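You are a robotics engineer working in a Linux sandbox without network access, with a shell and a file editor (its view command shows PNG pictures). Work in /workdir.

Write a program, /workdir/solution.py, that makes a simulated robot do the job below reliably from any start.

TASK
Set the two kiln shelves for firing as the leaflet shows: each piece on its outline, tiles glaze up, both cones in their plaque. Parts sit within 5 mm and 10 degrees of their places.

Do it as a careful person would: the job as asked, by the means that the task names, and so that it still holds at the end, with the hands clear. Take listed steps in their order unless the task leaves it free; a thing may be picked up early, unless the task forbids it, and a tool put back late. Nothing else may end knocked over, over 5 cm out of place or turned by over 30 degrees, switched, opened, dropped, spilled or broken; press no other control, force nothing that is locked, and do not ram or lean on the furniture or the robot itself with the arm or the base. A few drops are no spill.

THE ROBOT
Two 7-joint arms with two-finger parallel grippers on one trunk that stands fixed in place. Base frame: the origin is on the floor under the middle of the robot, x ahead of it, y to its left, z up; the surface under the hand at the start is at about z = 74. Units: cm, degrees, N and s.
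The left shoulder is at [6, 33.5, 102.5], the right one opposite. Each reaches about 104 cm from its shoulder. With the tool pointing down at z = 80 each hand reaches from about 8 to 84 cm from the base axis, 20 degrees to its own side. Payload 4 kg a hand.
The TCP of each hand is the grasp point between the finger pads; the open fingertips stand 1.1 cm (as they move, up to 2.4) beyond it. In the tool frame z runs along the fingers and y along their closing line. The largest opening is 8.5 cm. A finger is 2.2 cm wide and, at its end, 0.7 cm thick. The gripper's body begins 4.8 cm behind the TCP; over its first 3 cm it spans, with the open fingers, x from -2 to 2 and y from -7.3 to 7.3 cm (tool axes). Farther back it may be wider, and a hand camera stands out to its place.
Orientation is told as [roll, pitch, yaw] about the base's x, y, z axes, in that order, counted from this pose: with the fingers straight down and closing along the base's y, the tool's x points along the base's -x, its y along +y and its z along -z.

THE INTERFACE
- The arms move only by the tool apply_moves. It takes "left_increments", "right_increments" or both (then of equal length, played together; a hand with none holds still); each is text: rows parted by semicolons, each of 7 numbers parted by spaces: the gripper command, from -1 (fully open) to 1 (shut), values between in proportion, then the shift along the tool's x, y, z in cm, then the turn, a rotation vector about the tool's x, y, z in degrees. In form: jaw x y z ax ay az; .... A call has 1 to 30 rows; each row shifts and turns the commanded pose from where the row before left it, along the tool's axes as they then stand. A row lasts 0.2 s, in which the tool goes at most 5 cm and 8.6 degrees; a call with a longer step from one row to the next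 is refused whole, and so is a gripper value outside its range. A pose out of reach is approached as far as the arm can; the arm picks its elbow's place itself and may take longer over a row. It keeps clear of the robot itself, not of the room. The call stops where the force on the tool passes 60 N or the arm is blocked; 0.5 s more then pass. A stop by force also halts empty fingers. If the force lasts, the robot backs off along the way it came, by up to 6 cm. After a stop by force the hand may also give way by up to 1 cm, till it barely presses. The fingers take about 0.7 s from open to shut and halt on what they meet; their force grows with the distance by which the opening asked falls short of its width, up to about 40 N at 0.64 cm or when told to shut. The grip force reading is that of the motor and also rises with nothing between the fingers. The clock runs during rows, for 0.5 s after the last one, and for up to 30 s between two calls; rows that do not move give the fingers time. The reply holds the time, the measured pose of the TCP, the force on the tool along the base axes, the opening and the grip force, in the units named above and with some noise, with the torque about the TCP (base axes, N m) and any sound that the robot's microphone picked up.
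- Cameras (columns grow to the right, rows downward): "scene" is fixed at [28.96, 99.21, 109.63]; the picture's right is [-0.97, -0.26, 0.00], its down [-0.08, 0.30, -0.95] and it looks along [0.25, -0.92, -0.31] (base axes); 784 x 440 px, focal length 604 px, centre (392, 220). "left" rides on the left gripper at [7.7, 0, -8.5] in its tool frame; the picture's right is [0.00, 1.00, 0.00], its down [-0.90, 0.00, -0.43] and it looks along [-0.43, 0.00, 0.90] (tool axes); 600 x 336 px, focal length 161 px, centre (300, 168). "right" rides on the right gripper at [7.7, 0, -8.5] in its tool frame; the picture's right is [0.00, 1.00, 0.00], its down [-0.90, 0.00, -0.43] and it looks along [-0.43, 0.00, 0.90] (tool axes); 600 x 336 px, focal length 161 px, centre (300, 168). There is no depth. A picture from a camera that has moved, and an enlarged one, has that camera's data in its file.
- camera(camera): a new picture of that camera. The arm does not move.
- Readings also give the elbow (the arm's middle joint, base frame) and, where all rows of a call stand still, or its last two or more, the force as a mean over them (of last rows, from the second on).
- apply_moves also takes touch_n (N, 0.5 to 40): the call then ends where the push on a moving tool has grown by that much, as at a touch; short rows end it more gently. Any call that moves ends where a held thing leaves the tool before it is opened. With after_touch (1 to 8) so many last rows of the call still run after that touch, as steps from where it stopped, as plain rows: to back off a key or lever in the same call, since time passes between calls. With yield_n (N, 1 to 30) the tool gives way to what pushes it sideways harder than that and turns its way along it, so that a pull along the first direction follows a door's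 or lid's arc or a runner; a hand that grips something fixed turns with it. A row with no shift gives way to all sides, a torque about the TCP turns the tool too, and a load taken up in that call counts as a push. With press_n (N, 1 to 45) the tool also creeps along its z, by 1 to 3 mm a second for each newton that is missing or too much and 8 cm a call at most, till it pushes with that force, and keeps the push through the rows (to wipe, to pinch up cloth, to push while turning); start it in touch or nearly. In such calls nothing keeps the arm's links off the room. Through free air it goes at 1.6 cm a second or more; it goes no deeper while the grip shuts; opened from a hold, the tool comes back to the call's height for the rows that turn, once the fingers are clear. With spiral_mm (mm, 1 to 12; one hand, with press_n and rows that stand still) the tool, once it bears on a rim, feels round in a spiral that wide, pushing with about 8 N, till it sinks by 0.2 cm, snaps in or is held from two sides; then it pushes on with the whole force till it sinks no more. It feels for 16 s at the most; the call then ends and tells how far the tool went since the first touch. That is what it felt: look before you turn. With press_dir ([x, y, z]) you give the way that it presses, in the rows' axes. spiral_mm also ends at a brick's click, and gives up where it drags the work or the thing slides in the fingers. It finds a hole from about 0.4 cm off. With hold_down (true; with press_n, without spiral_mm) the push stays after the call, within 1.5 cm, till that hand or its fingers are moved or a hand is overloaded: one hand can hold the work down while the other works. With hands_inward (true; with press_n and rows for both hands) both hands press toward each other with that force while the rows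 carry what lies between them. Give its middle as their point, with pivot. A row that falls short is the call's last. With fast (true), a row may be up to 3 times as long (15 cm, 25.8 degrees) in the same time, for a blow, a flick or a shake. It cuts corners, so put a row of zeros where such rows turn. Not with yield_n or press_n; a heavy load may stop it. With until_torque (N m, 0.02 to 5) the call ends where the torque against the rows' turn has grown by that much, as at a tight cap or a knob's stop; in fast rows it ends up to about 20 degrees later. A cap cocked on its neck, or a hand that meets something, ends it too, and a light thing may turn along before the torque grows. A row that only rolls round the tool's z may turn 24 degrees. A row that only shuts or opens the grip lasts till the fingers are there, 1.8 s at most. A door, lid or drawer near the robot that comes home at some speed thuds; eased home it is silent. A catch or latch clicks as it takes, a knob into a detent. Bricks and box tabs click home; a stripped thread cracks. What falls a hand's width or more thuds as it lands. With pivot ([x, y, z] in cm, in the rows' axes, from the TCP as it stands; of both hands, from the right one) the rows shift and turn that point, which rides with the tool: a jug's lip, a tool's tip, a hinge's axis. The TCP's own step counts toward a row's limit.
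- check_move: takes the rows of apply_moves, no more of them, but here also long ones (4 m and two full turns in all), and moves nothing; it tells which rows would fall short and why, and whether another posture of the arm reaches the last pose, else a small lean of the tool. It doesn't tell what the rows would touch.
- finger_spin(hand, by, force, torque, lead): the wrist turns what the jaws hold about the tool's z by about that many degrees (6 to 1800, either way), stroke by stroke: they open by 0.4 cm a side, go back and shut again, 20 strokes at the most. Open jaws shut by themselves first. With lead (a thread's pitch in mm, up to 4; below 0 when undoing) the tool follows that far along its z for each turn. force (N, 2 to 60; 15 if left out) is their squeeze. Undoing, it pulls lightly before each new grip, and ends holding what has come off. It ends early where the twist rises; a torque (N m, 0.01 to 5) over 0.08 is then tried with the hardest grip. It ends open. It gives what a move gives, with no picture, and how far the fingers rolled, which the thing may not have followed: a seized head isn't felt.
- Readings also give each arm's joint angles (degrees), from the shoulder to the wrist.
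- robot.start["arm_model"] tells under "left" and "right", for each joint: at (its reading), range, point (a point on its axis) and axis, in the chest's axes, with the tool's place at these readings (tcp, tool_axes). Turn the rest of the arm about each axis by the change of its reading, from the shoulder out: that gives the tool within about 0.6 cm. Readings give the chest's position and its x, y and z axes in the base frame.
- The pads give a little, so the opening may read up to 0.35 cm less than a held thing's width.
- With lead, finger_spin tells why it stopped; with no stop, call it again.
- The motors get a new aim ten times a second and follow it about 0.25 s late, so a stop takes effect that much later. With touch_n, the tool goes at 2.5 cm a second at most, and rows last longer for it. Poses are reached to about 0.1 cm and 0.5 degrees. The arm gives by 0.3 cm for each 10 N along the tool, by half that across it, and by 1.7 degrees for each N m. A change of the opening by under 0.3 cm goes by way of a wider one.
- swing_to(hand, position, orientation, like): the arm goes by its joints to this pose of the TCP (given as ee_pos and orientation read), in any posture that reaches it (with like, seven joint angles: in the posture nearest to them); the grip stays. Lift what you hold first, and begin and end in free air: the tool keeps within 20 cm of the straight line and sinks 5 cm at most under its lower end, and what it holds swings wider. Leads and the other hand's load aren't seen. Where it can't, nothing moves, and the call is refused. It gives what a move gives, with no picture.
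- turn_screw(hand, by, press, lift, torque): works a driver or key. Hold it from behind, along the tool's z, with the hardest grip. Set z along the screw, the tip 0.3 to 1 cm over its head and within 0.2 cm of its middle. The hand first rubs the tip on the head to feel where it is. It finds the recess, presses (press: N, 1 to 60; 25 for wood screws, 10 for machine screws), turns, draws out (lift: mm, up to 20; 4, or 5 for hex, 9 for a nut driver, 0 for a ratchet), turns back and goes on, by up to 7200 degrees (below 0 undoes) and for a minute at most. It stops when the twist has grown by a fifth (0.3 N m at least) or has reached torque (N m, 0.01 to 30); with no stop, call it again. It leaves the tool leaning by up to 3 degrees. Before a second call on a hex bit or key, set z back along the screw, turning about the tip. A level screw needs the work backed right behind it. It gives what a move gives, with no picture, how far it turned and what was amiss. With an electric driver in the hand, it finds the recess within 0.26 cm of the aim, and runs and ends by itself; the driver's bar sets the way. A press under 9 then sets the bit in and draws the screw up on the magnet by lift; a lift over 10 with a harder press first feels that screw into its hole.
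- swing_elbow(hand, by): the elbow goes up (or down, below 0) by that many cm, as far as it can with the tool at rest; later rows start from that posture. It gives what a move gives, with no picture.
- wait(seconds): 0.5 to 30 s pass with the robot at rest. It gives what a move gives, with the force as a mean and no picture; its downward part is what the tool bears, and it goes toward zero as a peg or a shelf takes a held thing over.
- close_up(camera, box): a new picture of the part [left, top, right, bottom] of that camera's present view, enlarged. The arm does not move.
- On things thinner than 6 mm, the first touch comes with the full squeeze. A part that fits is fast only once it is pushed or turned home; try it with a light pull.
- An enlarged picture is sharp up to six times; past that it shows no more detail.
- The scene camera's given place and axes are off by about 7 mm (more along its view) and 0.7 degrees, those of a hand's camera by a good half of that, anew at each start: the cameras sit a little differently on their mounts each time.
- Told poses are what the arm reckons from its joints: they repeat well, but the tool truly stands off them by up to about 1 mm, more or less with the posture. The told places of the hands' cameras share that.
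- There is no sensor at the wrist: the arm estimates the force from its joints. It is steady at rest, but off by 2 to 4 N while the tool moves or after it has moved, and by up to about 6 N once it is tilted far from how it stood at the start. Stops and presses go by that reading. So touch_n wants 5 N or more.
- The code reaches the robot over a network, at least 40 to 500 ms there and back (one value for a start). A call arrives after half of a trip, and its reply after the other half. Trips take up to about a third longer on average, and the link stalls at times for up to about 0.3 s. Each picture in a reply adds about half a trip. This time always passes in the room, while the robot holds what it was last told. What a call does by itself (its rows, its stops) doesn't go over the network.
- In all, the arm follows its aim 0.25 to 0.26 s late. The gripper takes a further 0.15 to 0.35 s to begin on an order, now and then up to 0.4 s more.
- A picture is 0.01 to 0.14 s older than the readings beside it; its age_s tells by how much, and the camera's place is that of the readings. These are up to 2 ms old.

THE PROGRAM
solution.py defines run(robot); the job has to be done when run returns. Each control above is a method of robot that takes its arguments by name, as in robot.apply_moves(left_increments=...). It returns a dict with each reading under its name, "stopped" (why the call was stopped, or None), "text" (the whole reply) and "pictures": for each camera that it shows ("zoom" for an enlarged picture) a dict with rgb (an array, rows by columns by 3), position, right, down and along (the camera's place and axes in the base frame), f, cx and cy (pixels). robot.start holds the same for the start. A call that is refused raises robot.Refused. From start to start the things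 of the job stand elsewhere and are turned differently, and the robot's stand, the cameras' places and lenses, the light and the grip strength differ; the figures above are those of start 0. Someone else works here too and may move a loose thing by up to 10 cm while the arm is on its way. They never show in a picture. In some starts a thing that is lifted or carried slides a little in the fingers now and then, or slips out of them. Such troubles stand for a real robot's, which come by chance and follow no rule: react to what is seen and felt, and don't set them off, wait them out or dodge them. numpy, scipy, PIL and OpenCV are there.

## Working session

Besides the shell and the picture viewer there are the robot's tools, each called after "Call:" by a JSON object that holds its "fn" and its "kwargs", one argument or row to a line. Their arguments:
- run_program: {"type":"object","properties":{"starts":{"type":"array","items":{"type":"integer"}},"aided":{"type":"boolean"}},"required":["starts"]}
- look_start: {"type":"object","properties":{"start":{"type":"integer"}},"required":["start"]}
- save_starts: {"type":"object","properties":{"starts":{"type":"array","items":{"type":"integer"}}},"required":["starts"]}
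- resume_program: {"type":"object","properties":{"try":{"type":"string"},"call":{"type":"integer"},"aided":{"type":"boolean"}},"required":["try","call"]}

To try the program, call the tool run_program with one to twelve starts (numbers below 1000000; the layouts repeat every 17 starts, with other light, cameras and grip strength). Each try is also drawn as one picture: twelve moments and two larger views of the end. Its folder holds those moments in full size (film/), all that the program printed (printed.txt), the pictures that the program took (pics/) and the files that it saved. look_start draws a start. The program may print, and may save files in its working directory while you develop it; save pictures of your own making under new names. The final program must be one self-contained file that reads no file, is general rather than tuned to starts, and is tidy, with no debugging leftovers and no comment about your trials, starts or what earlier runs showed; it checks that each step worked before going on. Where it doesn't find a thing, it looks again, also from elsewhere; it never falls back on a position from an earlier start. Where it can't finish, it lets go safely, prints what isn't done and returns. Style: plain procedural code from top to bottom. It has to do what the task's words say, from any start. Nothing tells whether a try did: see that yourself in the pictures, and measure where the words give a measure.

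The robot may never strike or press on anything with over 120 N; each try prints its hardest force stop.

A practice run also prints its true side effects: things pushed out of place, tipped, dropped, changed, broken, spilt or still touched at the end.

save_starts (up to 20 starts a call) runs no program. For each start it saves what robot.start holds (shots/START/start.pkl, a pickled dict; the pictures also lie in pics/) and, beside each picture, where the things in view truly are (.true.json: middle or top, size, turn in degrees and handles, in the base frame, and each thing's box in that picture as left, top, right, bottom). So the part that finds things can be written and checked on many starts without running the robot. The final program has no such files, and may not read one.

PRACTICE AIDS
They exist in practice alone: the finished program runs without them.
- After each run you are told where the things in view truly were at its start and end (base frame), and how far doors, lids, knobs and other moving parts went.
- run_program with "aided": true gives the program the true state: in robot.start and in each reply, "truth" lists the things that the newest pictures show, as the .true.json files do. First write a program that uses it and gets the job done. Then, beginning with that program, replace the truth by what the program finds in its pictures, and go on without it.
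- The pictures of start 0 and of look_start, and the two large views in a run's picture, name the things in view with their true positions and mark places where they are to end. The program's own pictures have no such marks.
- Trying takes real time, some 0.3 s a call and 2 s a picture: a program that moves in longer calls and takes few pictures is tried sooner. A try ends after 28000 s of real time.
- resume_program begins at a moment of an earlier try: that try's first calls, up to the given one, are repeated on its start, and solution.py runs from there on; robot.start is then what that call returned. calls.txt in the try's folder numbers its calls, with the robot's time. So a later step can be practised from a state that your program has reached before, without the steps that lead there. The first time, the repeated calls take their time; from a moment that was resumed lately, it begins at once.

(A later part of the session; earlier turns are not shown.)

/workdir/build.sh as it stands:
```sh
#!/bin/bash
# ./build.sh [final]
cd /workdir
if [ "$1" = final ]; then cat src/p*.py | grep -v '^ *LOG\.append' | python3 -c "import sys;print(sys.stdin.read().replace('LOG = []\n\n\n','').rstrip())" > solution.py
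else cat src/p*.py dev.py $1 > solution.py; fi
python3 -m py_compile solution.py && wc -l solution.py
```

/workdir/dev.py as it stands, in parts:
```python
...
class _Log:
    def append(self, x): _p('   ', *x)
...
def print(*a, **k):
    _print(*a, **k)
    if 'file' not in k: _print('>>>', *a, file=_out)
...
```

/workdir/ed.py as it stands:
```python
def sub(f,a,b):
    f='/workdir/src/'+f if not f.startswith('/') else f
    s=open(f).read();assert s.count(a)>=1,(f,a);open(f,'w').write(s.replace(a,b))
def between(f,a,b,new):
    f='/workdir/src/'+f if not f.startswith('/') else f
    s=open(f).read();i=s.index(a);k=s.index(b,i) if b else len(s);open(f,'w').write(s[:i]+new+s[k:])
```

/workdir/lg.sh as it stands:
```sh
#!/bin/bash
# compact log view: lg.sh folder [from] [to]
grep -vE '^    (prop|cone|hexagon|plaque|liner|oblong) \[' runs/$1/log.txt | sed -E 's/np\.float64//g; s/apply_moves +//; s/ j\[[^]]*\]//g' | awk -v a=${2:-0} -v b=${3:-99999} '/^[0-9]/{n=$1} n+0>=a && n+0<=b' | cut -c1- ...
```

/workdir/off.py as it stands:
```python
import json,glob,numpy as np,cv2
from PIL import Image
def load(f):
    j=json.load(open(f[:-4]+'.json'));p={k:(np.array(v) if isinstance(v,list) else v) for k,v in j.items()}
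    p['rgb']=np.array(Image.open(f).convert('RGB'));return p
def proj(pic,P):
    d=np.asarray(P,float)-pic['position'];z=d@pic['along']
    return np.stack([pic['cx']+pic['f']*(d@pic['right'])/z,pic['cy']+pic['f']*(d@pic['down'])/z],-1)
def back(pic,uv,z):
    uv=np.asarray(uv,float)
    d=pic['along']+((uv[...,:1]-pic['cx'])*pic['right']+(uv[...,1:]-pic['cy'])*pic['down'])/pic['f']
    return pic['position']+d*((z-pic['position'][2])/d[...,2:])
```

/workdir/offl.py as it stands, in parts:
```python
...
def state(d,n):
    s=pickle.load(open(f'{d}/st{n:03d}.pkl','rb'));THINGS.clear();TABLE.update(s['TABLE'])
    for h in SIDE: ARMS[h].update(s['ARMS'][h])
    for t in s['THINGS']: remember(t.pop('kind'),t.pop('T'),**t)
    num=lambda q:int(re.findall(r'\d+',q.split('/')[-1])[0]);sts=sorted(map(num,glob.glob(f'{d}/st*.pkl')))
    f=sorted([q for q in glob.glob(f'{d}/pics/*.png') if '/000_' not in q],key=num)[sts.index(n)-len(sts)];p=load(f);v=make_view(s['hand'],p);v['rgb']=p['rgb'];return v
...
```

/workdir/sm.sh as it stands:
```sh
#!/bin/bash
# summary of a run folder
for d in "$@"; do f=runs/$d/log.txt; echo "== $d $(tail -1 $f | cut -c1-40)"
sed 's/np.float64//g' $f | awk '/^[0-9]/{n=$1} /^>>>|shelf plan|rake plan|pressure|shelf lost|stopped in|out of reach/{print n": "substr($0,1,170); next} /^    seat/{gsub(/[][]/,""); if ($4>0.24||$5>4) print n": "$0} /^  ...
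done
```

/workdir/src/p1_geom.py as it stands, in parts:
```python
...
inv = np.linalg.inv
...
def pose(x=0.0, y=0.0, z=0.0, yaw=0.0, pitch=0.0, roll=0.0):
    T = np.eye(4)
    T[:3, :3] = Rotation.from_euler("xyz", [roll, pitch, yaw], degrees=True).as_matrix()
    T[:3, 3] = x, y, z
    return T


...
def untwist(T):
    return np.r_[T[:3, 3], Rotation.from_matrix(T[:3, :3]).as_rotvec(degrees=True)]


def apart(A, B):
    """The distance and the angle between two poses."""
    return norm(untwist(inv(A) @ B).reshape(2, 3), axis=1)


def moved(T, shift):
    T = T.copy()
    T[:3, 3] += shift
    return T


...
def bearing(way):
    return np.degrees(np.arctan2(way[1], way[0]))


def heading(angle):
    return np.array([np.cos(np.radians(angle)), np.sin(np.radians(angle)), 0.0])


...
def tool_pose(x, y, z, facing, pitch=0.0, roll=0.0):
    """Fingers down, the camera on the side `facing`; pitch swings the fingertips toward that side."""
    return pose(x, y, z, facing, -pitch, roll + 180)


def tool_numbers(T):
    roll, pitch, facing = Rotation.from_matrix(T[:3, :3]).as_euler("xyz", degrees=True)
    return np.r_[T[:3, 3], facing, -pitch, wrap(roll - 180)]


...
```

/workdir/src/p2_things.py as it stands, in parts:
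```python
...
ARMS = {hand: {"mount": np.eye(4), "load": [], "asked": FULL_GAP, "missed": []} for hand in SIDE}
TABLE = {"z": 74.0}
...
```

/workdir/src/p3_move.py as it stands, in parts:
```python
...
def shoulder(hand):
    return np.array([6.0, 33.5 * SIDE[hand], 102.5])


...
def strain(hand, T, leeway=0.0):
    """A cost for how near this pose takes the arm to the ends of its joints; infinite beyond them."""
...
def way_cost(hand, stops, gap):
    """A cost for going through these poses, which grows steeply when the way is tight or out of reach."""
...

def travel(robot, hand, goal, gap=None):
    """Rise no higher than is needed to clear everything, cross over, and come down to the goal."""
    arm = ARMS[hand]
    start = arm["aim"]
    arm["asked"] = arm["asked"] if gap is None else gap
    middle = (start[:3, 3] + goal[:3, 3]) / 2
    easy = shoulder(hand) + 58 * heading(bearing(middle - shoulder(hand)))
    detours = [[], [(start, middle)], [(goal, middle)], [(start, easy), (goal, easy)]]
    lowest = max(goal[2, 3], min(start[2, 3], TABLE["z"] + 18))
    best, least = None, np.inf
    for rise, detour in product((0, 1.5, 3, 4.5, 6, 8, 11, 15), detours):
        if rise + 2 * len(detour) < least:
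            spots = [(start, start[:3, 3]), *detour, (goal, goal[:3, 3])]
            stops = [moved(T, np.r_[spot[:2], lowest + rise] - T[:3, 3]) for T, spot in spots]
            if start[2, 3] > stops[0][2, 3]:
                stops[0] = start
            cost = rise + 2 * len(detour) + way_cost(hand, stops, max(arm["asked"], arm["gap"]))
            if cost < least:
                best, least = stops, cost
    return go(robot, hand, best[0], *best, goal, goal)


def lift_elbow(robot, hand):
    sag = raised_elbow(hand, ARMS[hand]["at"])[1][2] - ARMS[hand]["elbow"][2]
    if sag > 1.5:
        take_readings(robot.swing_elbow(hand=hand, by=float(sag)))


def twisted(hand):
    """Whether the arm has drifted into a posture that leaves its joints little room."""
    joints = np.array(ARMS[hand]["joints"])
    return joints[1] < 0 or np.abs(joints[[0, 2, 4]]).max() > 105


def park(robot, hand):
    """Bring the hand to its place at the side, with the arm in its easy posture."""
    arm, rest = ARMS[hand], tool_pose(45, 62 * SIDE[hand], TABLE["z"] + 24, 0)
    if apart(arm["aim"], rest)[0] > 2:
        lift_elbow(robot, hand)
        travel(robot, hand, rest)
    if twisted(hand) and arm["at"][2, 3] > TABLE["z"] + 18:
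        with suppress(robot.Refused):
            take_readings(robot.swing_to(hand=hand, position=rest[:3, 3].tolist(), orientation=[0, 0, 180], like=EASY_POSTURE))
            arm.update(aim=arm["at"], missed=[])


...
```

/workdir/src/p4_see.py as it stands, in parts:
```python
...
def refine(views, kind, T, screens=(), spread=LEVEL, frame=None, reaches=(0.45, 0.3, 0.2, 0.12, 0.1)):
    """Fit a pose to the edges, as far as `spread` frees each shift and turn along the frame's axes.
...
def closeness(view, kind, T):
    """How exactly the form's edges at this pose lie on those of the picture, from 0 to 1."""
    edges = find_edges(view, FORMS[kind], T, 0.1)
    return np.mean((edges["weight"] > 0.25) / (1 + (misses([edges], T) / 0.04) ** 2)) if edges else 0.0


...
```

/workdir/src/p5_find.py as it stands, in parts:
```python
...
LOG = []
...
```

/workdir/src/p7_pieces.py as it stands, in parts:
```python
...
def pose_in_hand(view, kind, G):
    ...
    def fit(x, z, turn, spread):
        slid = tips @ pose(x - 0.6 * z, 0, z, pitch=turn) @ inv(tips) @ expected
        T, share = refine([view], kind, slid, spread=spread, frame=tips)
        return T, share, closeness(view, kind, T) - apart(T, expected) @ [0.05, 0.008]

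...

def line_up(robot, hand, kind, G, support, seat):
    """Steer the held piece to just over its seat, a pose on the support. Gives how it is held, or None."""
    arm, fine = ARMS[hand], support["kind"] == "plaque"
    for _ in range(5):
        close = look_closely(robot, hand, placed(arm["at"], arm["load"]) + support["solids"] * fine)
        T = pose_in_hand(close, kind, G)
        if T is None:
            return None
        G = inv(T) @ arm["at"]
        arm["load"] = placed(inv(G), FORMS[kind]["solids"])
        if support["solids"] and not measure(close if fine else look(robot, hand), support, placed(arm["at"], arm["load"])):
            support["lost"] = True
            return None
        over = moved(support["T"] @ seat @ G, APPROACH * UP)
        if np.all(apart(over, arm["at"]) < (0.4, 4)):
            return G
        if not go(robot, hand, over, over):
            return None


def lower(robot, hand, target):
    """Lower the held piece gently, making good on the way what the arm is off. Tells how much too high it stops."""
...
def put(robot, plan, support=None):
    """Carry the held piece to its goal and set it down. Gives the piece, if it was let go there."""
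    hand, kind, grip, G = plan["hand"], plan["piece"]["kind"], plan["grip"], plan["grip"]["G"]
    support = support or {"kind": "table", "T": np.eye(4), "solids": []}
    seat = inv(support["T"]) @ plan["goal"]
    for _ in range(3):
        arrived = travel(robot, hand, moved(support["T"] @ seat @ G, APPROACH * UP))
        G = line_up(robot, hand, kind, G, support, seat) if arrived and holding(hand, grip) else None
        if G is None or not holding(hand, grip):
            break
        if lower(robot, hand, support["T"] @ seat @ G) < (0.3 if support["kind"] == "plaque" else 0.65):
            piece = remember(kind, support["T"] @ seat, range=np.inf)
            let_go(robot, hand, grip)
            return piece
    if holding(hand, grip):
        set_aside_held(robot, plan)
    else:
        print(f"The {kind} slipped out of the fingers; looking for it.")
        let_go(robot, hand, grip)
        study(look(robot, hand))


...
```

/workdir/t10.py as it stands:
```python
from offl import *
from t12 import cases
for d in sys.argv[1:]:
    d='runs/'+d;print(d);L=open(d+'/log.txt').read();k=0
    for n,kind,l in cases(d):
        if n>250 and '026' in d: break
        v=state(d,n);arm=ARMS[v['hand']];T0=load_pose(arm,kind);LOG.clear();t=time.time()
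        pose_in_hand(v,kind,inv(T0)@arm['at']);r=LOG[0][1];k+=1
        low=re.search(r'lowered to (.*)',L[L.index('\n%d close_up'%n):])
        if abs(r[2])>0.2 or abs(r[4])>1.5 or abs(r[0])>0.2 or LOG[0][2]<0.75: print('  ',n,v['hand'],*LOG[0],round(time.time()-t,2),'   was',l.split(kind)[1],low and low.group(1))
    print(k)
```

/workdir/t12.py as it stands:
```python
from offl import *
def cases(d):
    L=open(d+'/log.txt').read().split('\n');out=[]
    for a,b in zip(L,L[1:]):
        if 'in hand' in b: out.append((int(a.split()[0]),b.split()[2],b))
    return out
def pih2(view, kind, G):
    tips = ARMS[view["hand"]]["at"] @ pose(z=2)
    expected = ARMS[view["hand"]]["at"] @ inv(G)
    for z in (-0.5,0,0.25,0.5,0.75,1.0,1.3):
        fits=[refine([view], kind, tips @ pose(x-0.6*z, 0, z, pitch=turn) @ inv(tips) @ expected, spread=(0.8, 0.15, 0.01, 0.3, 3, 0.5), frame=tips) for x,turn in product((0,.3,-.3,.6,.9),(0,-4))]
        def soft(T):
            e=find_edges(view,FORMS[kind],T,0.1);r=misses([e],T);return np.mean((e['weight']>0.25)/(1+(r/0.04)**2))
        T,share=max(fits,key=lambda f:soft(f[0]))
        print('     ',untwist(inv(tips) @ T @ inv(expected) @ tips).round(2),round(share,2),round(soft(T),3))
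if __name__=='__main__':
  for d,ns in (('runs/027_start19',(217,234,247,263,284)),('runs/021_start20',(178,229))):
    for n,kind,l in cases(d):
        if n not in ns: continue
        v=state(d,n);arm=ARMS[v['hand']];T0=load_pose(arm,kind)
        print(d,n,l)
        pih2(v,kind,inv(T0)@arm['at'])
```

```bash
cd /workdir; cat > e1.py <<'EOF'
from ed import *
between('p7_pieces.py','        return T, share, closeness','def line_up','''        return T, share, share + closeness(view, kind, T) - apart(T, expected) @ [0.08, 0.012]

    T, share, score = fit(0, 0, 0, (0.4, 0.15, 0.05, 0.2, 0.3, 0.5))
    if score < 1.7:
        slides = [fit(x, z, turn, (0.8, 0.15, 0.08, 0.3, 0.5 + abs(turn), 0.5))
                  for x, z, turn in product((0, 0.35, -0.35, 0.7, -0.7, 1.1), (0, 0.5, 1), (0, 5, -5, 14, -14))]
        T, share, _ = max([(T, share, score + 0.2), *slides], key=lambda fit: fit[2])
        LOG.append(("gain", round(max(s[2] for s in slides) - score, 2)))
    LOG.append(("in hand " + kind, untwist(inv(tips) @ T @ inv(expected) @ tips).round(2), round(share, 2), round(score, 2)))
    return T if share > 0.4 else None


''')
sub('p7_pieces.py','''        if lower(robot, hand, support["T"] @ seat @ G) < (0.3 if support["kind"] == "plaque" else 0.65):''','''        if lower(robot, hand, support["T"] @ seat @ G) < 0.55:''')
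EOF
python3 e1.py; sed -i 's/r=LOG\[0\]\[1\]/r=LOG[-1][1]/; s/or LOG\[0\]\[2\]<0.75/or LOG[-1][2]<0.75 or (len(LOG)>1 and LOG[0][1]>0.1)/; s/\*LOG\[0\],/*LOG[-1],*LOG[0][:2*(len(LOG)>1)],/' t10.py; python3 t10.py 020_start0 021_start18 021_start20 022_start21 023_start38 024_start19 025_start22 026_start23 027_start19
```

```text
runs/020_start0
   143 right in hand hexagon [ 0.31 -0.05 -0.03  0.   -0.04  0.02] 0.97 1.74 0.01    was  [ 0.31 -0.05 -0.03  0.   -0.04  0.02] 0.97 [0.05 0.09 0.14]
   294 left in hand oblong [-0.14 -0.14  0.14  0.04 -0.14  0.09] 0.95 1.39 gain 0.28 0.96    was  [ 0.25 -0.14  0.03 -0.    0.02  0.01] 0.94 [ 0.   -0.01  0.14]
   512 right in hand plaque [ 0.02  0.02 -0.04 -0.   -0.07  0.06] 0.69 1.3 gain 0.01 1.13    was  [ 0.02  0.02 -0.04 -0.   -0.07  0.06] 0.79 [-0.05 -0.03  0.08]
51
runs/021_start18
   143 right in hand hexagon [ 0.13  0.06 -0.01 -0.   -0.02  0.01] 0.83 1.55 gain 0.2 0.68    was  [ 0.13  0.06 -0.01 -0.   -0.02  0.01] 0.83 [ 0.01 -0.03 -0.01]
   282 left in hand liner [ 0.24 -0.   -0.01  0.02  0.02 -0.32] 0.88 1.42 gain 0.19 0.83    was  [ 0.24 -0.   -0.01  0.02  0.02 -0.35] 1.0 [0.04 0.03 0.14]
20
runs/021_start20
   178 right in hand prop [ 0.41  0.08  1.    0.01 -0.08  0.05] 0.87 0.98 gain 0.4 0.72    was  [ 0.72  0.11  0.64 -0.01  0.01  0.07] 0.86 [0.04 0.03 0.14]
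   181 right in hand prop [-0.64 -0.07  0.55  0.05 -3.76 -0.04] 0.95 1.17 gain 0.33 0.75    was  [-0.62 -0.07  0.49  0.05 -4.3  -0.03] 0.95 [0.04 0.03 0.14]
   229 left in hand prop [-0.11 -0.1   0.46  0.03  0.71  0.03] 0.97 1.31 gain 0.4 0.75    was  [-0.05 -0.1   0.36  0.03  0.02  0.01] 0.97 [ 0.   -0.02  0.06]
   292 left in hand liner [ 0.09 -0.04  0.02 -0.    0.1   0.58] 0.93 1.62 gain 0.13 0.81    was  [ 0.09 -0.04  0.02 -0.    0.1   0.58] 0.93 [-0.    0.04  0.06]
   322 left in hand oblong [ 0.02 -0.06  0.04  0.01  0.05  0.42] 0.85 1.57 gain 0.15 1.03    was  [ 0.02 -0.06  0.04  0.01  0.05  0.42] 0.85 [ 0.01 -0.05 -0.01]
21
runs/022_start21
   58 right in hand hexagon [-0.08  0.01  0.46 -0.01 -0.13  0.02] 1.0 1.5 gain 0.45 0.81    was  [ 0.15  0.01  0.02  0.01  0.04 -0.04] 0.81 [-0.01  0.06  0.42]
   63 right in hand hexagon [-0.23 -0.    0.44 -0.    0.01  0.02] 1.0 1.65 gain 0.28 0.82    was  [-0.01  0.    0.01  0.01  0.03 -0.03] 0.87 [ 0.06 -0.01  0.4 ]
   68 right in hand hexagon [-0.22 -0.    0.43 -0.01 -0.08  0.01] 1.0 1.53 gain 0.41 0.81    was  [-0.   -0.01  0.02  0.01  0.05  0.01] 0.87 [-0.    0.05  0.39]
   139 right in hand hexagon [-0.    0.   -0.04  0.   -0.08 -0.  ] 0.96 1.67 gain 0.19 0.86    was  [-0.    0.   -0.04  0.   -0.08 -0.  ] 0.96 [ 0.01 -0.01 -0.01]
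10
runs/023_start38
   344 left in hand liner [ 0.12  0.03 -0.    0.01  0.02 -0.18] 0.85 1.56 gain 0.15 1.0    was  [-0.84  0.04 -0.35  0.05  0.04 -0.25] 1.0 [-0.   -0.02  0.02]
21
runs/024_start19
12
runs/025_start22
   159 right in hand prop [ 0.18 -0.05  0.04 -0.01 -0.01  0.04] 0.99 1.68 gain 0.12 0.8    was  [ 0.18 -0.05  0.04 -0.01 -0.01  0.04] 0.99 [0.02 0.05 0.05]
19
runs/026_start23
   173 left in hand hexagon [-0.07  0.05 -0.1   0.01 -1.14 -0.06] 0.85 1.21 gain 0.4 0.84    was  [-0.05  0.05 -0.12  0.01 -0.07 -0.06] 0.85 [ 0.02 -0.05  0.16]
   188 right in hand hexagon [ 0.05 -0.01  0.16  0.01  0.41  0.  ] 0.78 1.24 gain 0.27 0.83    was  [ 0.12 -0.08  0.05  0.02  0.09 -0.02] 0.83 [-0.05 -0.06  0.11]
   202 left in hand hexagon [-0.    0.14 -0.01  0.03 -0.03 -0.02] 0.82 1.47 gain 0.2 0.8    was  [-0.    0.14 -0.01  0.03 -0.03 -0.02] 0.86 [-0.05  0.03  0.07]
   216 right in hand hexagon [ 0.04 -0.09  0.03 -0.02  0.09  0.01] 0.76 1.32 gain 0.15 0.8    was  [ 0.04 -0.09  0.03 -0.02  0.09  0.01] 0.8 [ 0.    0.01 -0.06]
   230 left in hand hexagon [ 0.05  0.06 -0.03  0.01 -0.07 -0.04] 0.81 1.48 gain 0.15 0.8    was  [ 0.09  0.06 -0.08  0.02 -0.05 -0.08] 0.85 [-0.06 -0.02  0.2 ]
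   244 right in hand hexagon [ 0.1  -0.    0.02  0.03  0.69 -0.02] 0.78 1.15 gain 0.33 0.8    was  [ 0.07 -0.    0.06  0.02  0.05 -0.02] 0.78 [0.   0.05 0.01]
15
runs/027_start19
   189 left in hand liner [-0.07 -0.06 -0.03 -0.   -0.08 -0.17] 0.89 1.63 gain 0.16 0.85    was  [-0.05 -0.06 -0.12 -0.   -0.1  -0.19] 0.96 [ 0.03 -0.03  0.05]
   217 left in hand oblong [-0.08 -0.07  0.37  0.03 -1.24 -0.18] 0.96 1.35 gain 0.43 0.96    was  [-0.04 -0.06  0.24  0.01  0.08 -0.06] 0.96 [-0.06  0.02  0.26]
   220 left in hand oblong [ 0.05 -0.01 -0.01  0.   -0.16 -0.09] 0.98 1.68 gain 0.16 1.02    was  [ 0.05 -0.01 -0.01  0.   -0.16 -0.09] 0.98 [-0.06  0.02  0.26]
   247 left in hand cone [-0.07 -0.08  0.13  0.   -4.91 -0.01] 0.97 1.14 gain 0.66 0.92    was  [-0.27 -0.07  0.41 -0.03 -3.88 -0.01] 0.99 [ 0.04 -0.06 -0.  ]
   263 left in hand cone [ 0.04 -0.07  0.44  0.   -1.15 -0.  ] 0.93 1.42 gain 0.26 0.8    was  [ 0.26 -0.07  0.05  0.01 -3.61  0.03] 0.95 [ 0.05 -0.07  0.44]
   284 left in hand cone [ 0.19 -0.07  0.53 -0.06 -5.2   0.09] 0.92 0.7 gain 0.86 0.79    was  [ 0.17 -0.07  0.58 -0.06 -5.12  0.07] 0.92 [-0.    0.02  0.24]
14
```

```bash
cd /workdir; cat > e1.py <<'EOF'
from ed import *
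sub('p7_pieces.py','''        T, share = refine([view], kind, slid, spread=spread, frame=tips)''','''        T, share = refine([view], kind, slid, spread=spread, frame=tips, reaches=(0.25, 0.2, 0.12, 0.1))''')
between('p3_move.py','def travel','def lift_elbow','''def travel(robot, hand, goal, gap=None):
    """Rise no higher than is needed to clear everything, cross over, and come down to the goal."""
    arm = ARMS[hand]
    start = arm["aim"]
    arm["asked"] = arm["asked"] if gap is None else gap
    middle = (start[:3, 3] + goal[:3, 3]) / 2
    easy = shoulder(hand) + 58 * heading(bearing(middle - shoulder(hand)))
    detours = [[], [(start, middle)], [(goal, middle)], [(start, easy), (goal, easy)]]
    lowest = max(goal[2, 3], min(start[2, 3], TABLE["z"] + 18))
    best, least = None, np.inf
    for slanting, rise, detour in product((False, True), (0, 1.5, 3, 4.5, 6, 8, 11, 15), detours):
        cost = rise + 2 * len(detour) + 12 * slanting
        if cost < least:
            spots = [(start, start[:3, 3]), *detour, (goal, goal[:3, 3])]
            stops = [moved(T, np.r_[spot[:2], lowest + rise] - T[:3, 3]) for T, spot in spots]
            if slanting or start[2, 3] > stops[0][2, 3]:
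                stops[0] = start
            cost += way_cost(hand, stops, max(arm["asked"], arm["gap"]))
            if cost < least:
                best, least = stops, cost
    return go(robot, hand, best[0], *best, goal, goal)


''')
sub('p3_move.py','''    if apart(arm["aim"], rest)[0] > 2:
        lift_elbow(robot, hand)
        travel(robot, hand, rest)
    if twisted(hand) and arm["at"][2, 3] > TABLE["z"] + 18:''','''    if apart(arm["aim"], rest)[0] > 2:
        lift_elbow(robot, hand)
        travel(robot, hand, rest)
    if (twisted(hand) or apart(arm["aim"], rest)[0] > 2) and arm["at"][2, 3] > TABLE["z"] + 18:''')
EOF
python3 e1.py; python3 t10.py 020_start0 021_start18 021_start20 022_start21 023_start38 027_start19; cat > t8.py <<'EOF'
from offl import *
v=state('runs/027_start19',33)
ARMS['right']['missed']=[]
ARMS['right']['aim']=ARMS['right']['at']=pose(67.1,-5,90.5,-177.6,-7,0)@pose(pitch=180)
def go(robot,hand,*p): print(np.array([[*tool_numbers(T),strain(hand,T,1)] for T in p]).round(1))
t=time.time();travel(None,'right',tool_pose(45,-62,98,0));print(time.time()-t)
EOF
python3 t8.py; ./lg.sh 027_start19 24 34 200
```

```text
runs/020_start0
   143 right in hand hexagon [ 0.21  0.07 -0.03  0.   -0.03  0.01] 1.0 1.73 0.01    was  [ 0.31 -0.05 -0.03  0.   -0.04  0.02] 0.97 [0.05 0.09 0.14]
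   265 left in hand liner [-0.04 -0.06 -0.03 -0.   -0.08 -0.05] 0.91 1.56 gain 0.19 0.55    was  [-0.04 -0.06 -0.03 -0.   -0.08 -0.05] 0.91 [-0.02 -0.03  0.04]
   348 right in hand liner [ 0.05 -0.01 -0.01 -0.    0.06 -0.09] 0.87 1.55 gain 0.11 0.55    was  [ 0.05  0.   -0.   -0.    0.04  0.07] 0.85 [0.03 0.01 0.03]
   489 left in hand cone [-0.11 -0.13 -0.02 -0.01  0.07  0.11] 0.83 1.18 gain 0.34 0.65    was  [-0.11 -0.13 -0.01 -0.01  0.04  0.07] 0.83 [ 0.02 -0.02  0.07]
   512 right in hand plaque [ 0.02  0.02 -0.04 -0.   -0.07  0.06] 0.69 1.29 gain -0.0 0.9    was  [ 0.02  0.02 -0.04 -0.   -0.07  0.06] 0.79 [-0.05 -0.03  0.08]
51
runs/021_start18
   143 right in hand hexagon [-0.3  -0.04  0.31  0.   -2.1   0.02] 0.98 1.54 gain 0.22 0.57    was  [ 0.13  0.06 -0.01 -0.   -0.02  0.01] 0.83 [ 0.01 -0.03 -0.01]
20
runs/021_start20
   178 right in hand prop [ 0.29  0.07  1.01  0.01 -2.54  0.05] 0.88 0.95 gain 0.46 0.6    was  [ 0.72  0.11  0.64 -0.01  0.01  0.07] 0.86 [0.04 0.03 0.14]
   181 right in hand prop [-0.64 -0.07  0.54  0.06 -3.85 -0.04] 0.95 1.17 gain 0.31 0.6    was  [-0.62 -0.07  0.49  0.05 -4.3  -0.03] 0.95 [0.04 0.03 0.14]
   229 left in hand prop [-0.11 -0.1   0.46  0.03  0.71  0.03] 0.97 1.31 gain 0.4 0.6    was  [-0.05 -0.1   0.36  0.03  0.02  0.01] 0.97 [ 0.   -0.02  0.06]
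   292 left in hand liner [ 0.09 -0.03  0.03  0.    0.09  0.62] 0.93 1.62 gain 0.12 0.66    was  [ 0.09 -0.04  0.02 -0.    0.1   0.58] 0.93 [-0.    0.04  0.06]
21
runs/022_start21
   58 right in hand hexagon [-0.09  0.01  0.48 -0.01 -0.46  0.01] 1.0 1.61 gain 0.33 0.63    was  [ 0.15  0.01  0.02  0.01  0.04 -0.04] 0.81 [-0.01  0.06  0.42]
   63 right in hand hexagon [-0.25 -0.    0.46 -0.   -0.23  0.02] 1.0 1.65 gain 0.29 0.62    was  [-0.01  0.    0.01  0.01  0.03 -0.03] 0.87 [ 0.06 -0.01  0.4 ]
   68 right in hand hexagon [-0.24 -0.    0.46 -0.01 -0.32  0.01] 1.0 1.5 gain 0.44 0.66    was  [-0.   -0.01  0.02  0.01  0.05  0.01] 0.87 [-0.    0.05  0.39]
   139 right in hand hexagon [-0.    0.   -0.04  0.   -0.08 -0.  ] 0.94 1.65 gain 0.18 0.67    was  [-0.    0.   -0.04  0.   -0.08 -0.  ] 0.96 [ 0.01 -0.01 -0.01]
10
runs/023_start38
   344 left in hand liner [ 0.12  0.03 -0.    0.01  0.02 -0.18] 0.85 1.56 gain 0.14 0.69    was  [-0.84  0.04 -0.35  0.05  0.04 -0.25] 1.0 [-0.   -0.02  0.02]
21
runs/027_start19
   189 left in hand liner [-0.07 -0.06 -0.03 -0.   -0.08 -0.16] 0.88 1.62 gain 0.18 0.69    was  [-0.05 -0.06 -0.12 -0.   -0.1  -0.19] 0.96 [ 0.03 -0.03  0.05]
   217 left in hand oblong [-0.08 -0.07  0.39  0.02 -1.48 -0.18] 0.97 1.36 gain 0.41 0.8    was  [-0.04 -0.06  0.24  0.01  0.08 -0.06] 0.96 [-0.06  0.02  0.26]
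   220 left in hand oblong [ 0.05 -0.01 -0.01  0.   -0.16 -0.09] 0.98 1.68 gain 0.14 0.8    was  [ 0.05 -0.01 -0.01  0.   -0.16 -0.09] 0.98 [-0.06  0.02  0.26]
   247 left in hand cone [-0.24 -0.07  0.36 -0.02 -4.23  0.  ] 0.97 1.15 gain 0.62 0.69    was  [-0.27 -0.07  0.41 -0.03 -3.88 -0.01] 0.99 [ 0.04 -0.06 -0.  ]
   263 left in hand cone [ 0.22 -0.07  0.02  0.   -0.02  0.03] 0.89 1.5 gain 0.18 0.62    was  [ 0.26 -0.07  0.05  0.01 -3.61  0.03] 0.95 [ 0.05 -0.07  0.44]
   284 left in hand cone [ 0.19 -0.07  0.53 -0.06 -5.17  0.1 ] 0.92 0.81 gain 0.75 0.64    was  [ 0.17 -0.07  0.58 -0.06 -5.12  0.07] 0.92 [-0.    0.02  0.24]
14
24 camera right   
    see shelf [ 0.03  0.03  0.   -0.32  0.11  0.01] 0.95
25 452.8 left n8 [36.31, -6.29, 81.65] [8.1, 9.2, -177.6] gap 4.05 F[-21.6, -1.5, 4.5] right n8 [66.52, -4.91, 81.54] [-0.4, -7.3, -177.5] gap 5.00 F[21.2, 0.3, 1.3]  
26 454.7 left n6 [36.27, -6.24, 81.39] [7.8, 9.1, -177.6] gap 4.01 F[-0.8, -0.9, 0.9] right n6 [66.6, -4.94, 81.72] [-0.4, -7.3, -177.6] gap 5.00 F[0.9, -0.4, 1.2]  
27 456.5 left n6 [35.63, -6.19, 81.41] [7.8, 9.1, -177.6] gap 4.01 F[0.8, -0.6, -0.3] right n6 [67.22, -4.87, 81.71] [-0.4, -7.3, -177.6] gap 5.00 F[0.8, -0.5, 1.3]  
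28 458.3 left n6 [35.65, -6.25, 87.93] [7.8, 9.1, -177.6] gap 4.01 F[-0.1, -0.6, -0.5] right n6 [67.31, -4.9, 88.21] [-0.4, -7.3, -177.6] gap 5.00 F[1.4, -0.6, 0.1]  
29 camera left   
30 camera right   
    see shelf [-0.07  0.04 -0.    0.19 -0.27  0.09] 0.96
  plan 0.04s plaque 1 ('left', [32.7, 51.1, 73.9], [0.0, 0.0, 2.6, 0.0, -0.0, 0.0], 1.4, [51.5, -5.8, 82.7], (8.1), [])
  plan 0.04s plaque 1 ('left', [32.7, 51.1, 73.9], [0.0, 0.0, 2.6, 0.0, -0.0, 0.0], 1.4, [51.5, -5.8, 82.7], (8.1), [])
31 460.5 right n19 [67.16, -4.97, 91.88] [-0.6, -7.0, -177.6] gap 5.00 F[2.0, 0.1, 0.4]  ['right hand out of reach, approached as far as the arm can: row 2 (row 2: joint 4 at its end (1 is at the shou
32 465.4 left n18 [32.65, 51.3, 82.96] [-0.1, 0.1, -82.2] gap 4.81 F[-1.0, -0.8, 0.7]  
33 camera left   
    measure plaque [32.91 51.16 73.94] [0.18 0.25 0.7 ]
34 close_up left   
    measure plaque [32.92 51.21 73.94] [0.05 0.12 0.96]
  plan 0.04s plaque 1 ('left', [32.9, 51.2, 73.9], [0.0, 0.0, 2.6, 0.0, -0.0, 0.0], 1.4, [51.5, -5.8, 82.7], (4.8), [])Traceback (most recent call last):
  File "/workdir/t8.py", line 6, in <module>
    t=time.time();travel(None,'right',tool_pose(45,-62,98,0));print(time.time()-t)
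                  ~~~~~~^^^^^^^^^^^^^^^^^^^^^^^^^^^^^^^^^^^^^
  File "<string>", line 449, in travel
  File "<string>", line 400, in go
  File "<string>", line 385, in play
AttributeError: 'NoneType' object has no attribute 'apply_moves'
```

```bash
cd /workdir; sed -i 's/score + 0.2), \*slides/score + 0.25), *slides/' src/p7_pieces.py; cat > t8.py <<'EOF'
from offl import *
import offl
v=state('runs/027_start19',33)
ARMS['right']['missed']=[]
ARMS['right']['aim']=ARMS['right']['at']=pose(67.3,-4.9,88.2,-177.6,-7.3,0)@pose(pitch=180)
offl.go=lambda robot,hand,*p: print(np.array([[*tool_numbers(T),strain(hand,T,1)] for T in p]).round(1))
t=time.time();travel(None,'right',tool_pose(45,-62,98,0));print(time.time()-t)
EOF
python3 t8.py; ./build.sh
```

```text
[[ 67.3  -4.9  88.2   2.4  -7.3   0.    inf]
 [ 67.3  -4.9  88.2   2.4  -7.3   0.    inf]
 [ 45.  -62.   98.    0.   -0.    0.    0.1]
 [ 45.  -62.   98.    0.   -0.    0.    0.1]
 [ 45.  -62.   98.    0.   -0.    0.    0.1]]
0.46480536460876465
1711 solution.py
```

Call:
{"fn": "run_program", "kwargs": {
  "starts": [24,25,26,27]
}}

```text
start 24: the program ran to its end; ended at 707 s after 362 calls; force stops 0; side effects: none; picture: runs/028_start24/film.png
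truly, at the start (base frame, cm): bottom shelf middle [46.4, -23.7, 75.1], turned -8.0 degrees; upper shelf middle [57.4, 10.9, 78.2], turned -87.0 degrees; small hexagon middle [41.9, -46.4, 74.5], turned 129.0 degrees; small hexagon middle [54.7, -42.0, 74.5], turned -27.0 degrees; small hexagon middle [86.2, -43.9, 74.5], turned -51.0 degrees; small hexagon middle [66.2, -54.3, 74.5], turned 45.0 degrees; small hexagon middle [50.6, -66.5, 74.5], turned -22.0 degrees; small hexagon middle [83.6, -54.9, 74.5], turned 160.0 degrees; small hexagon middle [75.1, -42.4, 74.5], turned 163.0 degrees; small hexagon middle [56.3, -56.5, 74.5], turned 80.0 degrees; shelf prop middle [66.5, -23.2, 76.5], turned -147.0 degrees; shelf prop middle [74.8, -10.3, 76.5], turned 168.0 degrees; shelf prop middle [66.2, -40.9, 76.5], turned -56.0 degrees; shelf prop middle [45.0, -5.6, 76.5], turned -55.0 degrees; small oblong middle [61.0, -2.5, 74.5], turned -6.0 degrees; short liner middle [84.8, 20.9, 74.5], turned 34.0 degrees
truly, at the end (base frame, cm): bottom shelf middle [46.4, -23.7, 75.1], turned -8.0 degrees; upper shelf middle [46.5, -23.6, 82.0], turned -7.0 degrees; small hexagon middle [45.9, -27.0, 76.7], turned -8.0 degrees; small hexagon middle [53.3, -17.9, 76.7], turned -8.0 degrees; small hexagon middle [52.1, -24.4, 76.7], turned 52.0 degrees; small hexagon middle [39.8, -29.5, 76.7], turned 52.0 degrees; small hexagon middle [51.5, -31.1, 76.7], turned 112.0 degrees; small hexagon middle [41.7, -16.3, 76.7], turned -68.0 degrees; small hexagon middle [40.6, -22.9, 76.7], turned 113.0 degrees; shelf prop middle [35.5, -16.5, 78.7], turned 173.0 degrees; shelf prop middle [57.3, -30.8, 78.7], turned -97.0 degrees; shelf prop middle [34.0, -27.6, 78.7], turned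 -97.0 degrees; small oblong middle [54.2, -28.3, 83.3], turned -7.0 degrees; short liner middle [55.3, -20.4, 83.3], turned -7.0 degrees; witness cone middle [47.1, -20.9, 86.4], turned -7.0 degrees; small oblong middle [38.8, -18.9, 83.3], turned -7.0 degrees
Both shelves are set.

start 25: the program ran to its end; ended at 719 s after 425 calls; force stops 0; side effects: none; picture: runs/028_start25/film.png
truly, at the start (base frame, cm): bottom shelf middle [60.0, -15.3, 75.1], turned -90.0 degrees; upper shelf middle [56.6, 17.2, 78.2], turned -96.0 degrees; small hexagon middle [81.2, -45.8, 74.5], turned -44.0 degrees; small hexagon middle [39.9, -16.0, 74.5], turned 63.0 degrees; small hexagon middle [55.8, -54.3, 74.5], turned -111.0 degrees; small hexagon middle [38.4, -25.0, 74.5], turned 107.0 degrees; small hexagon middle [53.6, -44.7, 74.5], turned 65.0 degrees; small hexagon middle [33.8, -40.3, 74.5], turned 137.0 degrees; small hexagon middle [79.8, -34.3, 74.5], turned -40.0 degrees; small hexagon middle [75.3, -24.0, 74.5], turned -93.0 degrees; shelf prop middle [74.9, -15.1, 76.5], turned -59.0 degrees; shelf prop middle [84.4, -26.6, 76.5], turned 160.0 degrees; shelf prop middle [69.1, 29.2, 76.5], turned -57.0 degrees; shelf prop middle [70.8, 7.8, 76.5], turned -74.0 degrees; small oblong middle [66.8, 16.5, 74.5], turned -82.0 degrees; short liner middle [89.6, 30.0, 74.5], turned -85.0 degrees
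truly, at the end (base frame, cm): bottom shelf middle [60.0, -15.3, 75.1], turned -90.0 degrees; upper shelf middle [60.0, -15.2, 82.0], turned -90.0 degrees; small hexagon middle [66.8, -21.0, 76.7], turned -90.0 degrees; small hexagon middle [59.9, -20.9, 76.7], turned 30.0 degrees; small hexagon middle [53.4, -20.9, 76.7], turned 150.0 degrees; small hexagon middle [66.7, -9.4, 76.7], turned -30.0 degrees; small hexagon middle [53.3, -9.4, 76.7], turned -150.0 degrees; shelf prop middle [54.4, -3.4, 78.7], turned -90.0 degrees; shelf prop middle [54.6, -27.1, 78.7], turned -180.0 degrees; small oblong middle [56.4, -23.6, 83.3], turned -90.0 degrees; short liner middle [64.2, -23.4, 83.3], turned -90.0 degrees; witness cone middle [57.3, -15.4, 86.4], turned -90.0 degrees; small oblong middle [63.6, -6.9, 83.3], turned 90.0 degrees; short liner middle [55.7, -7.0, 83.3], turned -90.0 degrees; witness cone middle [62.9, -15.4, 86.4], turned -90.0 degrees; cone plaque middle [60.0, -15.3, 83.4], turned -90.0 degrees
Both shelves are set.

start 26: the program ran to its end; ended at 760 s after 363 calls; force stops 0; side effects: none; picture: runs/028_start26/film.png
truly, at the start (base frame, cm): bottom shelf middle [56.7, -8.7, 75.1], turned -89.0 degrees; upper shelf middle [53.8, 25.9, 78.2], turned -97.0 degrees; small hexagon middle [54.3, -29.3, 74.5], turned -42.0 degrees; small hexagon middle [44.7, -32.9, 74.5], turned -1.0 degrees; small hexagon middle [65.1, -29.7, 74.5], turned -146.0 degrees; small hexagon middle [37.1, -15.7, 74.5], turned 173.0 degrees; small hexagon middle [53.3, -43.5, 74.5], turned 101.0 degrees; small hexagon middle [64.4, -48.3, 74.5], turned -73.0 degrees; small hexagon middle [90.5, -24.1, 74.5], turned -32.0 degrees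; small hexagon middle [75.0, -26.5, 74.5], turned -132.0 degrees; shelf prop middle [74.0, -38.8, 76.5], turned -174.0 degrees; shelf prop middle [71.5, -0.8, 76.5], turned 142.0 degrees; shelf prop middle [75.4, 5.5, 76.5], turned 94.0 degrees; shelf prop middle [68.5, 14.3, 76.5], turned 35.0 degrees; small oblong middle [36.3, 24.4, 74.5], turned -9.0 degrees; short liner middle [71.5, 25.8, 74.5], turned 71.0 degrees
truly, at the end (base frame, cm): bottom shelf middle [56.7, -8.7, 75.1], turned -89.0 degrees; upper shelf middle [56.7, -8.6, 82.0], turned -88.0 degrees; small hexagon middle [53.3, -8.7, 76.7], turned -29.0 degrees; small hexagon middle [56.8, -14.5, 76.7], turned 91.0 degrees; small hexagon middle [50.0, -2.9, 76.7], turned 91.0 degrees; small hexagon middle [63.2, -2.8, 76.7], turned -28.0 degrees; small hexagon middle [63.6, -14.1, 76.7], turned -89.0 degrees; small hexagon middle [50.0, -14.6, 76.7], turned -88.0 degrees; shelf prop middle [51.2, -20.5, 78.7], turned -179.0 degrees; shelf prop middle [62.6, -20.6, 78.7], turned 91.0 degrees; shelf prop middle [51.0, 2.9, 78.7], turned 91.0 degrees; small oblong middle [59.9, -0.2, 83.3], turned 91.0 degrees; short liner middle [52.1, -0.6, 83.3], turned -89.0 degrees; witness cone middle [59.7, -8.7, 86.4], turned 92.0 degrees; small oblong middle [53.5, -17.0, 83.3], turned -88.0 degrees; short liner middle [61.1, -16.9, 83.3], turned 92.0 degrees
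Both shelves are set.

start 27: the program ran to its end; ended at 722 s after 376 calls; force stops 0; side effects: none; picture: runs/028_start27/film.png
truly, at the start (base frame, cm): bottom shelf middle [48.0, -12.4, 75.1], turned 172.0 degrees; upper shelf middle [60.0, 28.9, 78.2], turned -91.0 degrees; small hexagon middle [75.2, -30.4, 74.5], turned 87.0 degrees; small hexagon middle [39.2, -43.1, 74.5], turned -122.0 degrees; small hexagon middle [58.9, -37.3, 74.5], turned -70.0 degrees; small hexagon middle [40.0, -32.6, 74.5], turned 126.0 degrees; small hexagon middle [83.3, -39.0, 74.5], turned 70.0 degrees; small hexagon middle [63.6, -50.5, 74.5], turned -128.0 degrees; small hexagon middle [48.1, -41.5, 74.5], turned -95.0 degrees; small hexagon middle [72.3, -7.3, 74.5], turned -102.0 degrees; shelf prop middle [81.9, -21.3, 76.5], turned -77.0 degrees; shelf prop middle [68.3, -22.2, 76.5], turned -39.0 degrees; shelf prop middle [49.0, 10.8, 76.5], turned 8.0 degrees; shelf prop middle [75.6, 29.9, 76.5], turned -90.0 degrees; small oblong middle [68.8, 12.8, 74.5], turned -113.0 degrees; short liner middle [76.3, 20.5, 74.5], turned -87.0 degrees
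truly, at the end (base frame, cm): bottom shelf middle [48.0, -12.4, 75.1], turned 172.0 degrees; upper shelf middle [48.0, -12.5, 82.0], turned -8.0 degrees; small hexagon middle [52.9, -19.8, 76.7], turned -8.0 degrees; small hexagon middle [41.4, -18.3, 76.7], turned -68.0 degrees; small hexagon middle [47.6, -15.8, 76.7], turned -8.0 degrees; small hexagon middle [42.3, -11.6, 76.7], turned 111.0 degrees; small hexagon middle [54.8, -6.7, 76.7], turned 111.0 degrees; small hexagon middle [53.8, -13.2, 76.7], turned -128.0 degrees; small hexagon middle [43.2, -5.0, 76.7], turned -8.0 degrees; shelf prop middle [58.9, -19.7, 78.7], turned -8.0 degrees; shelf prop middle [35.6, -16.3, 78.7], turned -8.0 degrees; small oblong middle [40.2, -7.9, 83.3], turned 172.0 degrees; short liner middle [56.9, -9.8, 83.3], turned -8.0 degrees; witness cone middle [47.4, -15.3, 86.4], turned -8.0 degrees; small oblong middle [55.6, -17.4, 83.3], turned 172.0 degrees; short liner middle [39.1, -15.5, 83.3], turned 172.0 degrees
Both shelves are set.
```

```bash
cd /workdir; ./sm.sh $(ls runs | tail -4) | cut -c1-200 | awk '/^==/{k=0} k++<30'
```

```text
== 028_start24 real 741.0163953304291 cpu 33.679084321
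221:   shelf plan 0.89s ((0, 0, 1, -1), (10.3), (20.7), [(0, 2.5, [15.2, -0.3, 0.5, 180.0, 12.0, -19.0], []), (180, 5, [-15.1, 0.0, -0.0, 180.0, -12.0, 0.0], [])])
232:     pressure 16.91296988257246 every row is in reach
277:     seat liner 0 0.29 0.46
311:     seat oblong 0 0.26 0.24
362: >>> Both shelves are set.
== 028_start25 real 777.3547959327698 cpu 43.69228121
137:     seat hexagon 6 0.25 0.07
151:     seat hexagon 7 0.31 0.62
229:   rake plan 0.10s ('right', [83.9, -27.6, 78.4, 56.3, 45.0, 0.0], [-7.0, -0.5, 0.0], (4.2), 1.8, (9.6), [])
232:   rake plan 0.10s ('right', [83.8, -27.6, 78.4, 56.1, 45.0, 0.0], [-7.0, -0.5, 0.0], (4.2), 1.8, (9.6), [])
264:   shelf plan 0.93s ((0, 0, 1, 1), (14.5), (35.4), [(0, 5, [15.3, -0.0, 0.7, 180.0, 12.0, 0.0], []), (180, 5, [-15.1, 0.0, -0.0, -0.0, 12.0, 0.0], [])])
275:     pressure 17.00312182244693 every row is in reach
334:   rake plan 0.23s ('left', [91.4, 30.1, 76.7, 5.2, 30.0, 0.0], [-13.9, -1.3, 0.0], (4.0), (4.0), (7.5), [])
338:   rake plan 0.24s ('left', [91.5, 30.1, 76.7, 4.4, 30.0, 0.0], [-14.0, -1.1, 0.0], (4.0), (4.0), (7.6), [])
362:   rake plan 2.42s ('left', [67.7, 10.0, 76.7, -82.1, 5.0, 0.0], [2.9, 13.7, 0.0], (1.5), (1.5), (5.4), [])
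366:   rake plan 2.28s ('left', [67.8, 9.8, 76.7, -82.1, 5.0, 0.0], [2.9, 13.7, 0.0], (1.5), (1.5), (5.4), [])
425: >>> Both shelves are set.
== 028_start26 real 781.6581926345825 cpu 35.076403333
151:     seat hexagon 7 0.3  0.02
219:     inspect hexagon 6 0.37 False 0.26 0.66
228:   shelf plan 0.93s ((0, 0, 1, 1), (8.6), (35.3), [(0, 4, [15.2, -0.1, 0.3, 180.0, 12.0, -9.0], []), (180, 5, [-15.1, 0.0, -0.0, -0.0, 12.0, 0.0], [])])
239:     pressure 16.17461683903431 every row is in reach
363: >>> Both shelves are set.
== 028_start27 real 766.4482884407043 cpu 31.600390324
216:   shelf plan 0.83s ((0, 0, 1, -1), (11.8), (17.9), [(0, 5, [15.3, -0.0, 0.7, 180.0, 12.0, 0.0], []), (180, 5, [-15.1, 0.0, -0.0, 180.0, -12.0, 0.0], [])])
227:     pressure 16.170657658500776 every row is in reach
286:     seat liner 1 0.37 0.46
314:     seat oblong 0 0.34 0.14
328:     seat oblong 0 0.29 0.61
342:     seat oblong 1 0.26 0.03
376: >>> Both shelves are set.
```

```bash
cd /workdir; ls runs/028_start27 | grep -v '^st' ; for d in 028_start27:272:290 028_start27:300:345 028_start26:140:152 028_start25:126:152; do IFS=: read a b c <<< $d; echo == $a; ./lg.sh $a $b $c 150 | grep -E "plan .* 1 \(|in hand|measure (upper|bottom)|lowered|seat|gain|measure (liner|oblong|hexagon) \[ *[-0-9. ]* (8[23]|76)\." | uniq; done
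```

```text
calls.txt
film
film.png
log.txt
pics
printed.txt
solution.py
== 028_start27
    measure liner [ 39.05 -15.3   82.69] [0.13 0.35 0.95]
    measure upper shelf [ 48.02 -12.48  81.19] [0.05 0.01 0.94]
    seat liner 0 [0.19 0.29]
  plan 0.05s liner 1 ('left', [76.1, 20.6, 73.9], [0.4, -0.0, 2.8, 180.0, 12.0, 0.0], 1.4, [56.8, -9.6, 82.7], (10.8), [])
  plan 0.05s liner 1 ('left', [76.3, 20.6, 73.9], [0.4, -0.0, 2.8, 180.0, 12.0, 0.0], 1.4, [56.8, -9.6, 82.7], (8.0), [])
    gain 0.09
    in hand liner [ 0.13 -0.09 -0.03 -0.01 -0.07  0.37] 0.95 1.69
    measure upper shelf [ 48.01 -12.47  81.19] [0.02 0.05 0.91]
    lowered to [-0.02 -0.05  0.08]
    measure liner [56.53 -9.58 82.69] [0.28 0.05 0.91]
    measure liner [56.49 -9.67 82.69] [0.09 0.39 0.98]
    measure upper shelf [ 48.   -12.4   81.19] [0.08 0.12 0.9 ]
    seat liner 1 [0.37 0.46]
  plan 0.05s liner 1 ('left', [56.5, -9.7, 82.7], [0.4, -0.0, 2.8, 180.0, 12.0, 0.0], 1.4, [56.8, -9.5, 82.7], (1.9), [])
    measure liner [56.5  -9.68 82.69] [0.01 0.   0.99]
  plan 0.05s liner 1 ('left', [56.5, -9.7, 82.7], [0.4, -0.0, 2.8, 180.0, 12.0, 0.0], 1.4, [56.8, -9.5, 82.7], (1.8), [])
== 028_start27
    measure liner [56.75 -9.71 82.69] [0.13 0.84 1.  ]
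    measure upper shelf [ 48.01 -12.42  81.19] [0.06 0.2  0.95]
    seat liner 1 [0.2  0.37]
  plan 0.03s oblong 1 ('left', [68.7, 12.8, 73.9], [0.0, 0.0, 2.3, 0.0, -0.0, 0.0], 1.4, [40.4, -7.6, 82.7], (2.9), [])
    in hand oblong [ 0.16 -0.1  -0.02 -0.01 -0.01  0.82] 0.97 1.83
    measure upper shelf [ 48.01 -12.53  81.19] [0.11 0.38 0.79]
    lowered to [-0.03 -0.05  0.08]
    measure oblong [40.1  -7.83 82.69] [0.24 1.16 0.75]
    measure oblong [40.09 -7.93 82.69] [0.1  0.98 0.86]
    measure upper shelf [ 47.99 -12.49  81.19] [0.04 0.32 0.91]
    seat oblong 0 [0.34 0.14]
  plan 0.03s oblong 1 ('left', [40.1, -7.9, 82.7], [0.0, 0.0, 2.3, 0.0, -0.0, 0.0], 1.4, [40.3, -7.7, 82.7], (0.4), [])
    measure oblong [40.1  -7.94 82.69] [0.01 0.02 0.86]
  plan 0.03s oblong 1 ('left', [40.1, -7.9, 82.7], [0.0, 0.0, 2.3, 0.0, -0.0, 0.0], 1.4, [40.3, -7.7, 82.7], (0.3), [])
    in hand oblong [ 0.21 -0.1  -0.05  0.01 -0.13  0.11] 0.97 1.86
    measure upper shelf [ 47.99 -12.57  81.19] [0.08 0.3  0.68]
    lowered to [0.02 0.02 0.08]
    measure oblong [40.13 -7.81 82.69] [0.19 0.22 0.75]
    measure oblong [40.13 -7.92 82.69] [0.11 0.52 0.86]
    measure upper shelf [ 48.   -12.51  81.19] [0.05 0.31 0.88]
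    seat oblong 0 [0.29 0.61]
  plan 0.03s oblong 1 ('left', [57.4, 44.8, 73.9], [0.3, -0.0, 2.5, 180.0, 12.0, 0.0], 1.4, [55.6, -17.3, 82.7], (9.9), [])
  plan 0.03s oblong 1 ('left', [57.5, 45.1, 73.9], [0.3, -0.0, 2.5, 180.0, 12.0, 0.0], 1.4, [55.6, -17.3, 82.7], (6.9), [])
    in hand oblong [ 0.1  -0.1  -0.1  -0.   -0.22  0.16] 1.0 1.73
    measure upper shelf [ 48.03 -12.39  81.19] [0.13 0.24 0.85]
    lowered to [ 0.03 -0.09  0.06]
    measure oblong [ 55.52 -17.27  82.69] [0.21 0.19 0.95]
    measure oblong [ 55.43 -17.17  82.69] [0.13 0.16 0.99]
    measure upper shelf [ 48.03 -12.38  81.19] [0.01 0.01 0.79]
    seat oblong 1 [0.26 0.03]
  plan 0.02s cone 1 ('left', [39.9, 20.9, 73.9], [-0.0, -0.0, 3.5, 180.0, -0.0, 0.0], 1.4, [47.6, -15.0, 83.2], (2.6), [])
== 028_start26
  plan 0.06s hexagon 1 ('right', [90.5, -24.1, 73.9], [-0.8, 0.0, 2.6, 0.0, 32.0, 0.0], 1.4, [63.4, -14.3, 76.1], (10.2), [])
    gain 0.25
    in hand hexagon [ 0.15  0.16 -0.02 -0.   -0.01 -0.05] 0.89 1.49
    measure bottom shelf [56.69 -8.69 73.94] [0.08 0.03 0.96]
    lowered to [0.05 0.03 0.19]
    measure hexagon [ 63.33 -14.11  76.14] [0.28 0.31 0.87]
    measure hexagon [ 63.51 -14.09  76.14] [0.17 0.32 0.97]
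    measure bottom shelf [56.71 -8.73 73.94] [0.05 0.01 0.94]
    seat hexagon 7 [0.3  0.02]
== 028_start25
  plan 0.06s hexagon 1 ('right', [33.7, -40.2, 74.0], [0.3, 0.0, 2.5, 0.0, -12.0, 0.0], 1.4, [53.2, -21.0, 76.2], (3.8), [])
    in hand hexagon [-0.18  0.01 -0.02  0.   -0.07  0.05] 1.0 1.91
    measure bottom shelf [ 59.89 -15.24  73.95] [0.07 0.03 1.  ]
    lowered to [-0.02  0.07  0.04]
    measure hexagon [ 53.27 -20.81  76.15] [0.25 0.16 0.76]
    measure hexagon [ 53.37 -20.83  76.15] [0.1  0.12 0.96]
    measure bottom shelf [ 59.88 -15.22  73.95] [0.02 0.03 0.99]
    seat hexagon 6 [0.25 0.07]
  plan 0.06s hexagon 1 ('right', [81.0, -45.5, 74.0], [-0.6, 0.0, 2.6, 0.0, 22.0, 0.0], 1.4, [66.6, -21.0, 76.2], (7.5), [])
  plan 0.06s hexagon 1 ('right', [81.1, -45.6, 74.0], [-0.6, 0.0, 2.6, 0.0, 22.0, 0.0], 1.4, [66.6, -21.0, 76.2], (4.9), [])
    in hand hexagon [ 0.16 -0.02 -0.03 -0.   -0.03  0.08] 0.95 1.72
    measure bottom shelf [ 59.95 -15.17  73.95] [0.09 0.07 0.94]
    lowered to [-0.06  0.03  0.16]
    measure hexagon [ 66.41 -20.97  76.15] [0.24 0.76 0.78]
    measure hexagon [ 66.43 -20.72  76.15] [0.24 0.13 0.99]
    measure bottom shelf [ 59.96 -15.16  73.95] [0.02 0.   0.92]
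    seat hexagon 7 [0.31 0.62]
  plan 0.07s hexagon 1 ('right', [66.4, -20.7, 76.2], [0.0, 0.0, 2.3, 0.0, -0.0, 0.0], 1.4, [66.7, -20.9, 76.2], (2.3), [])
```

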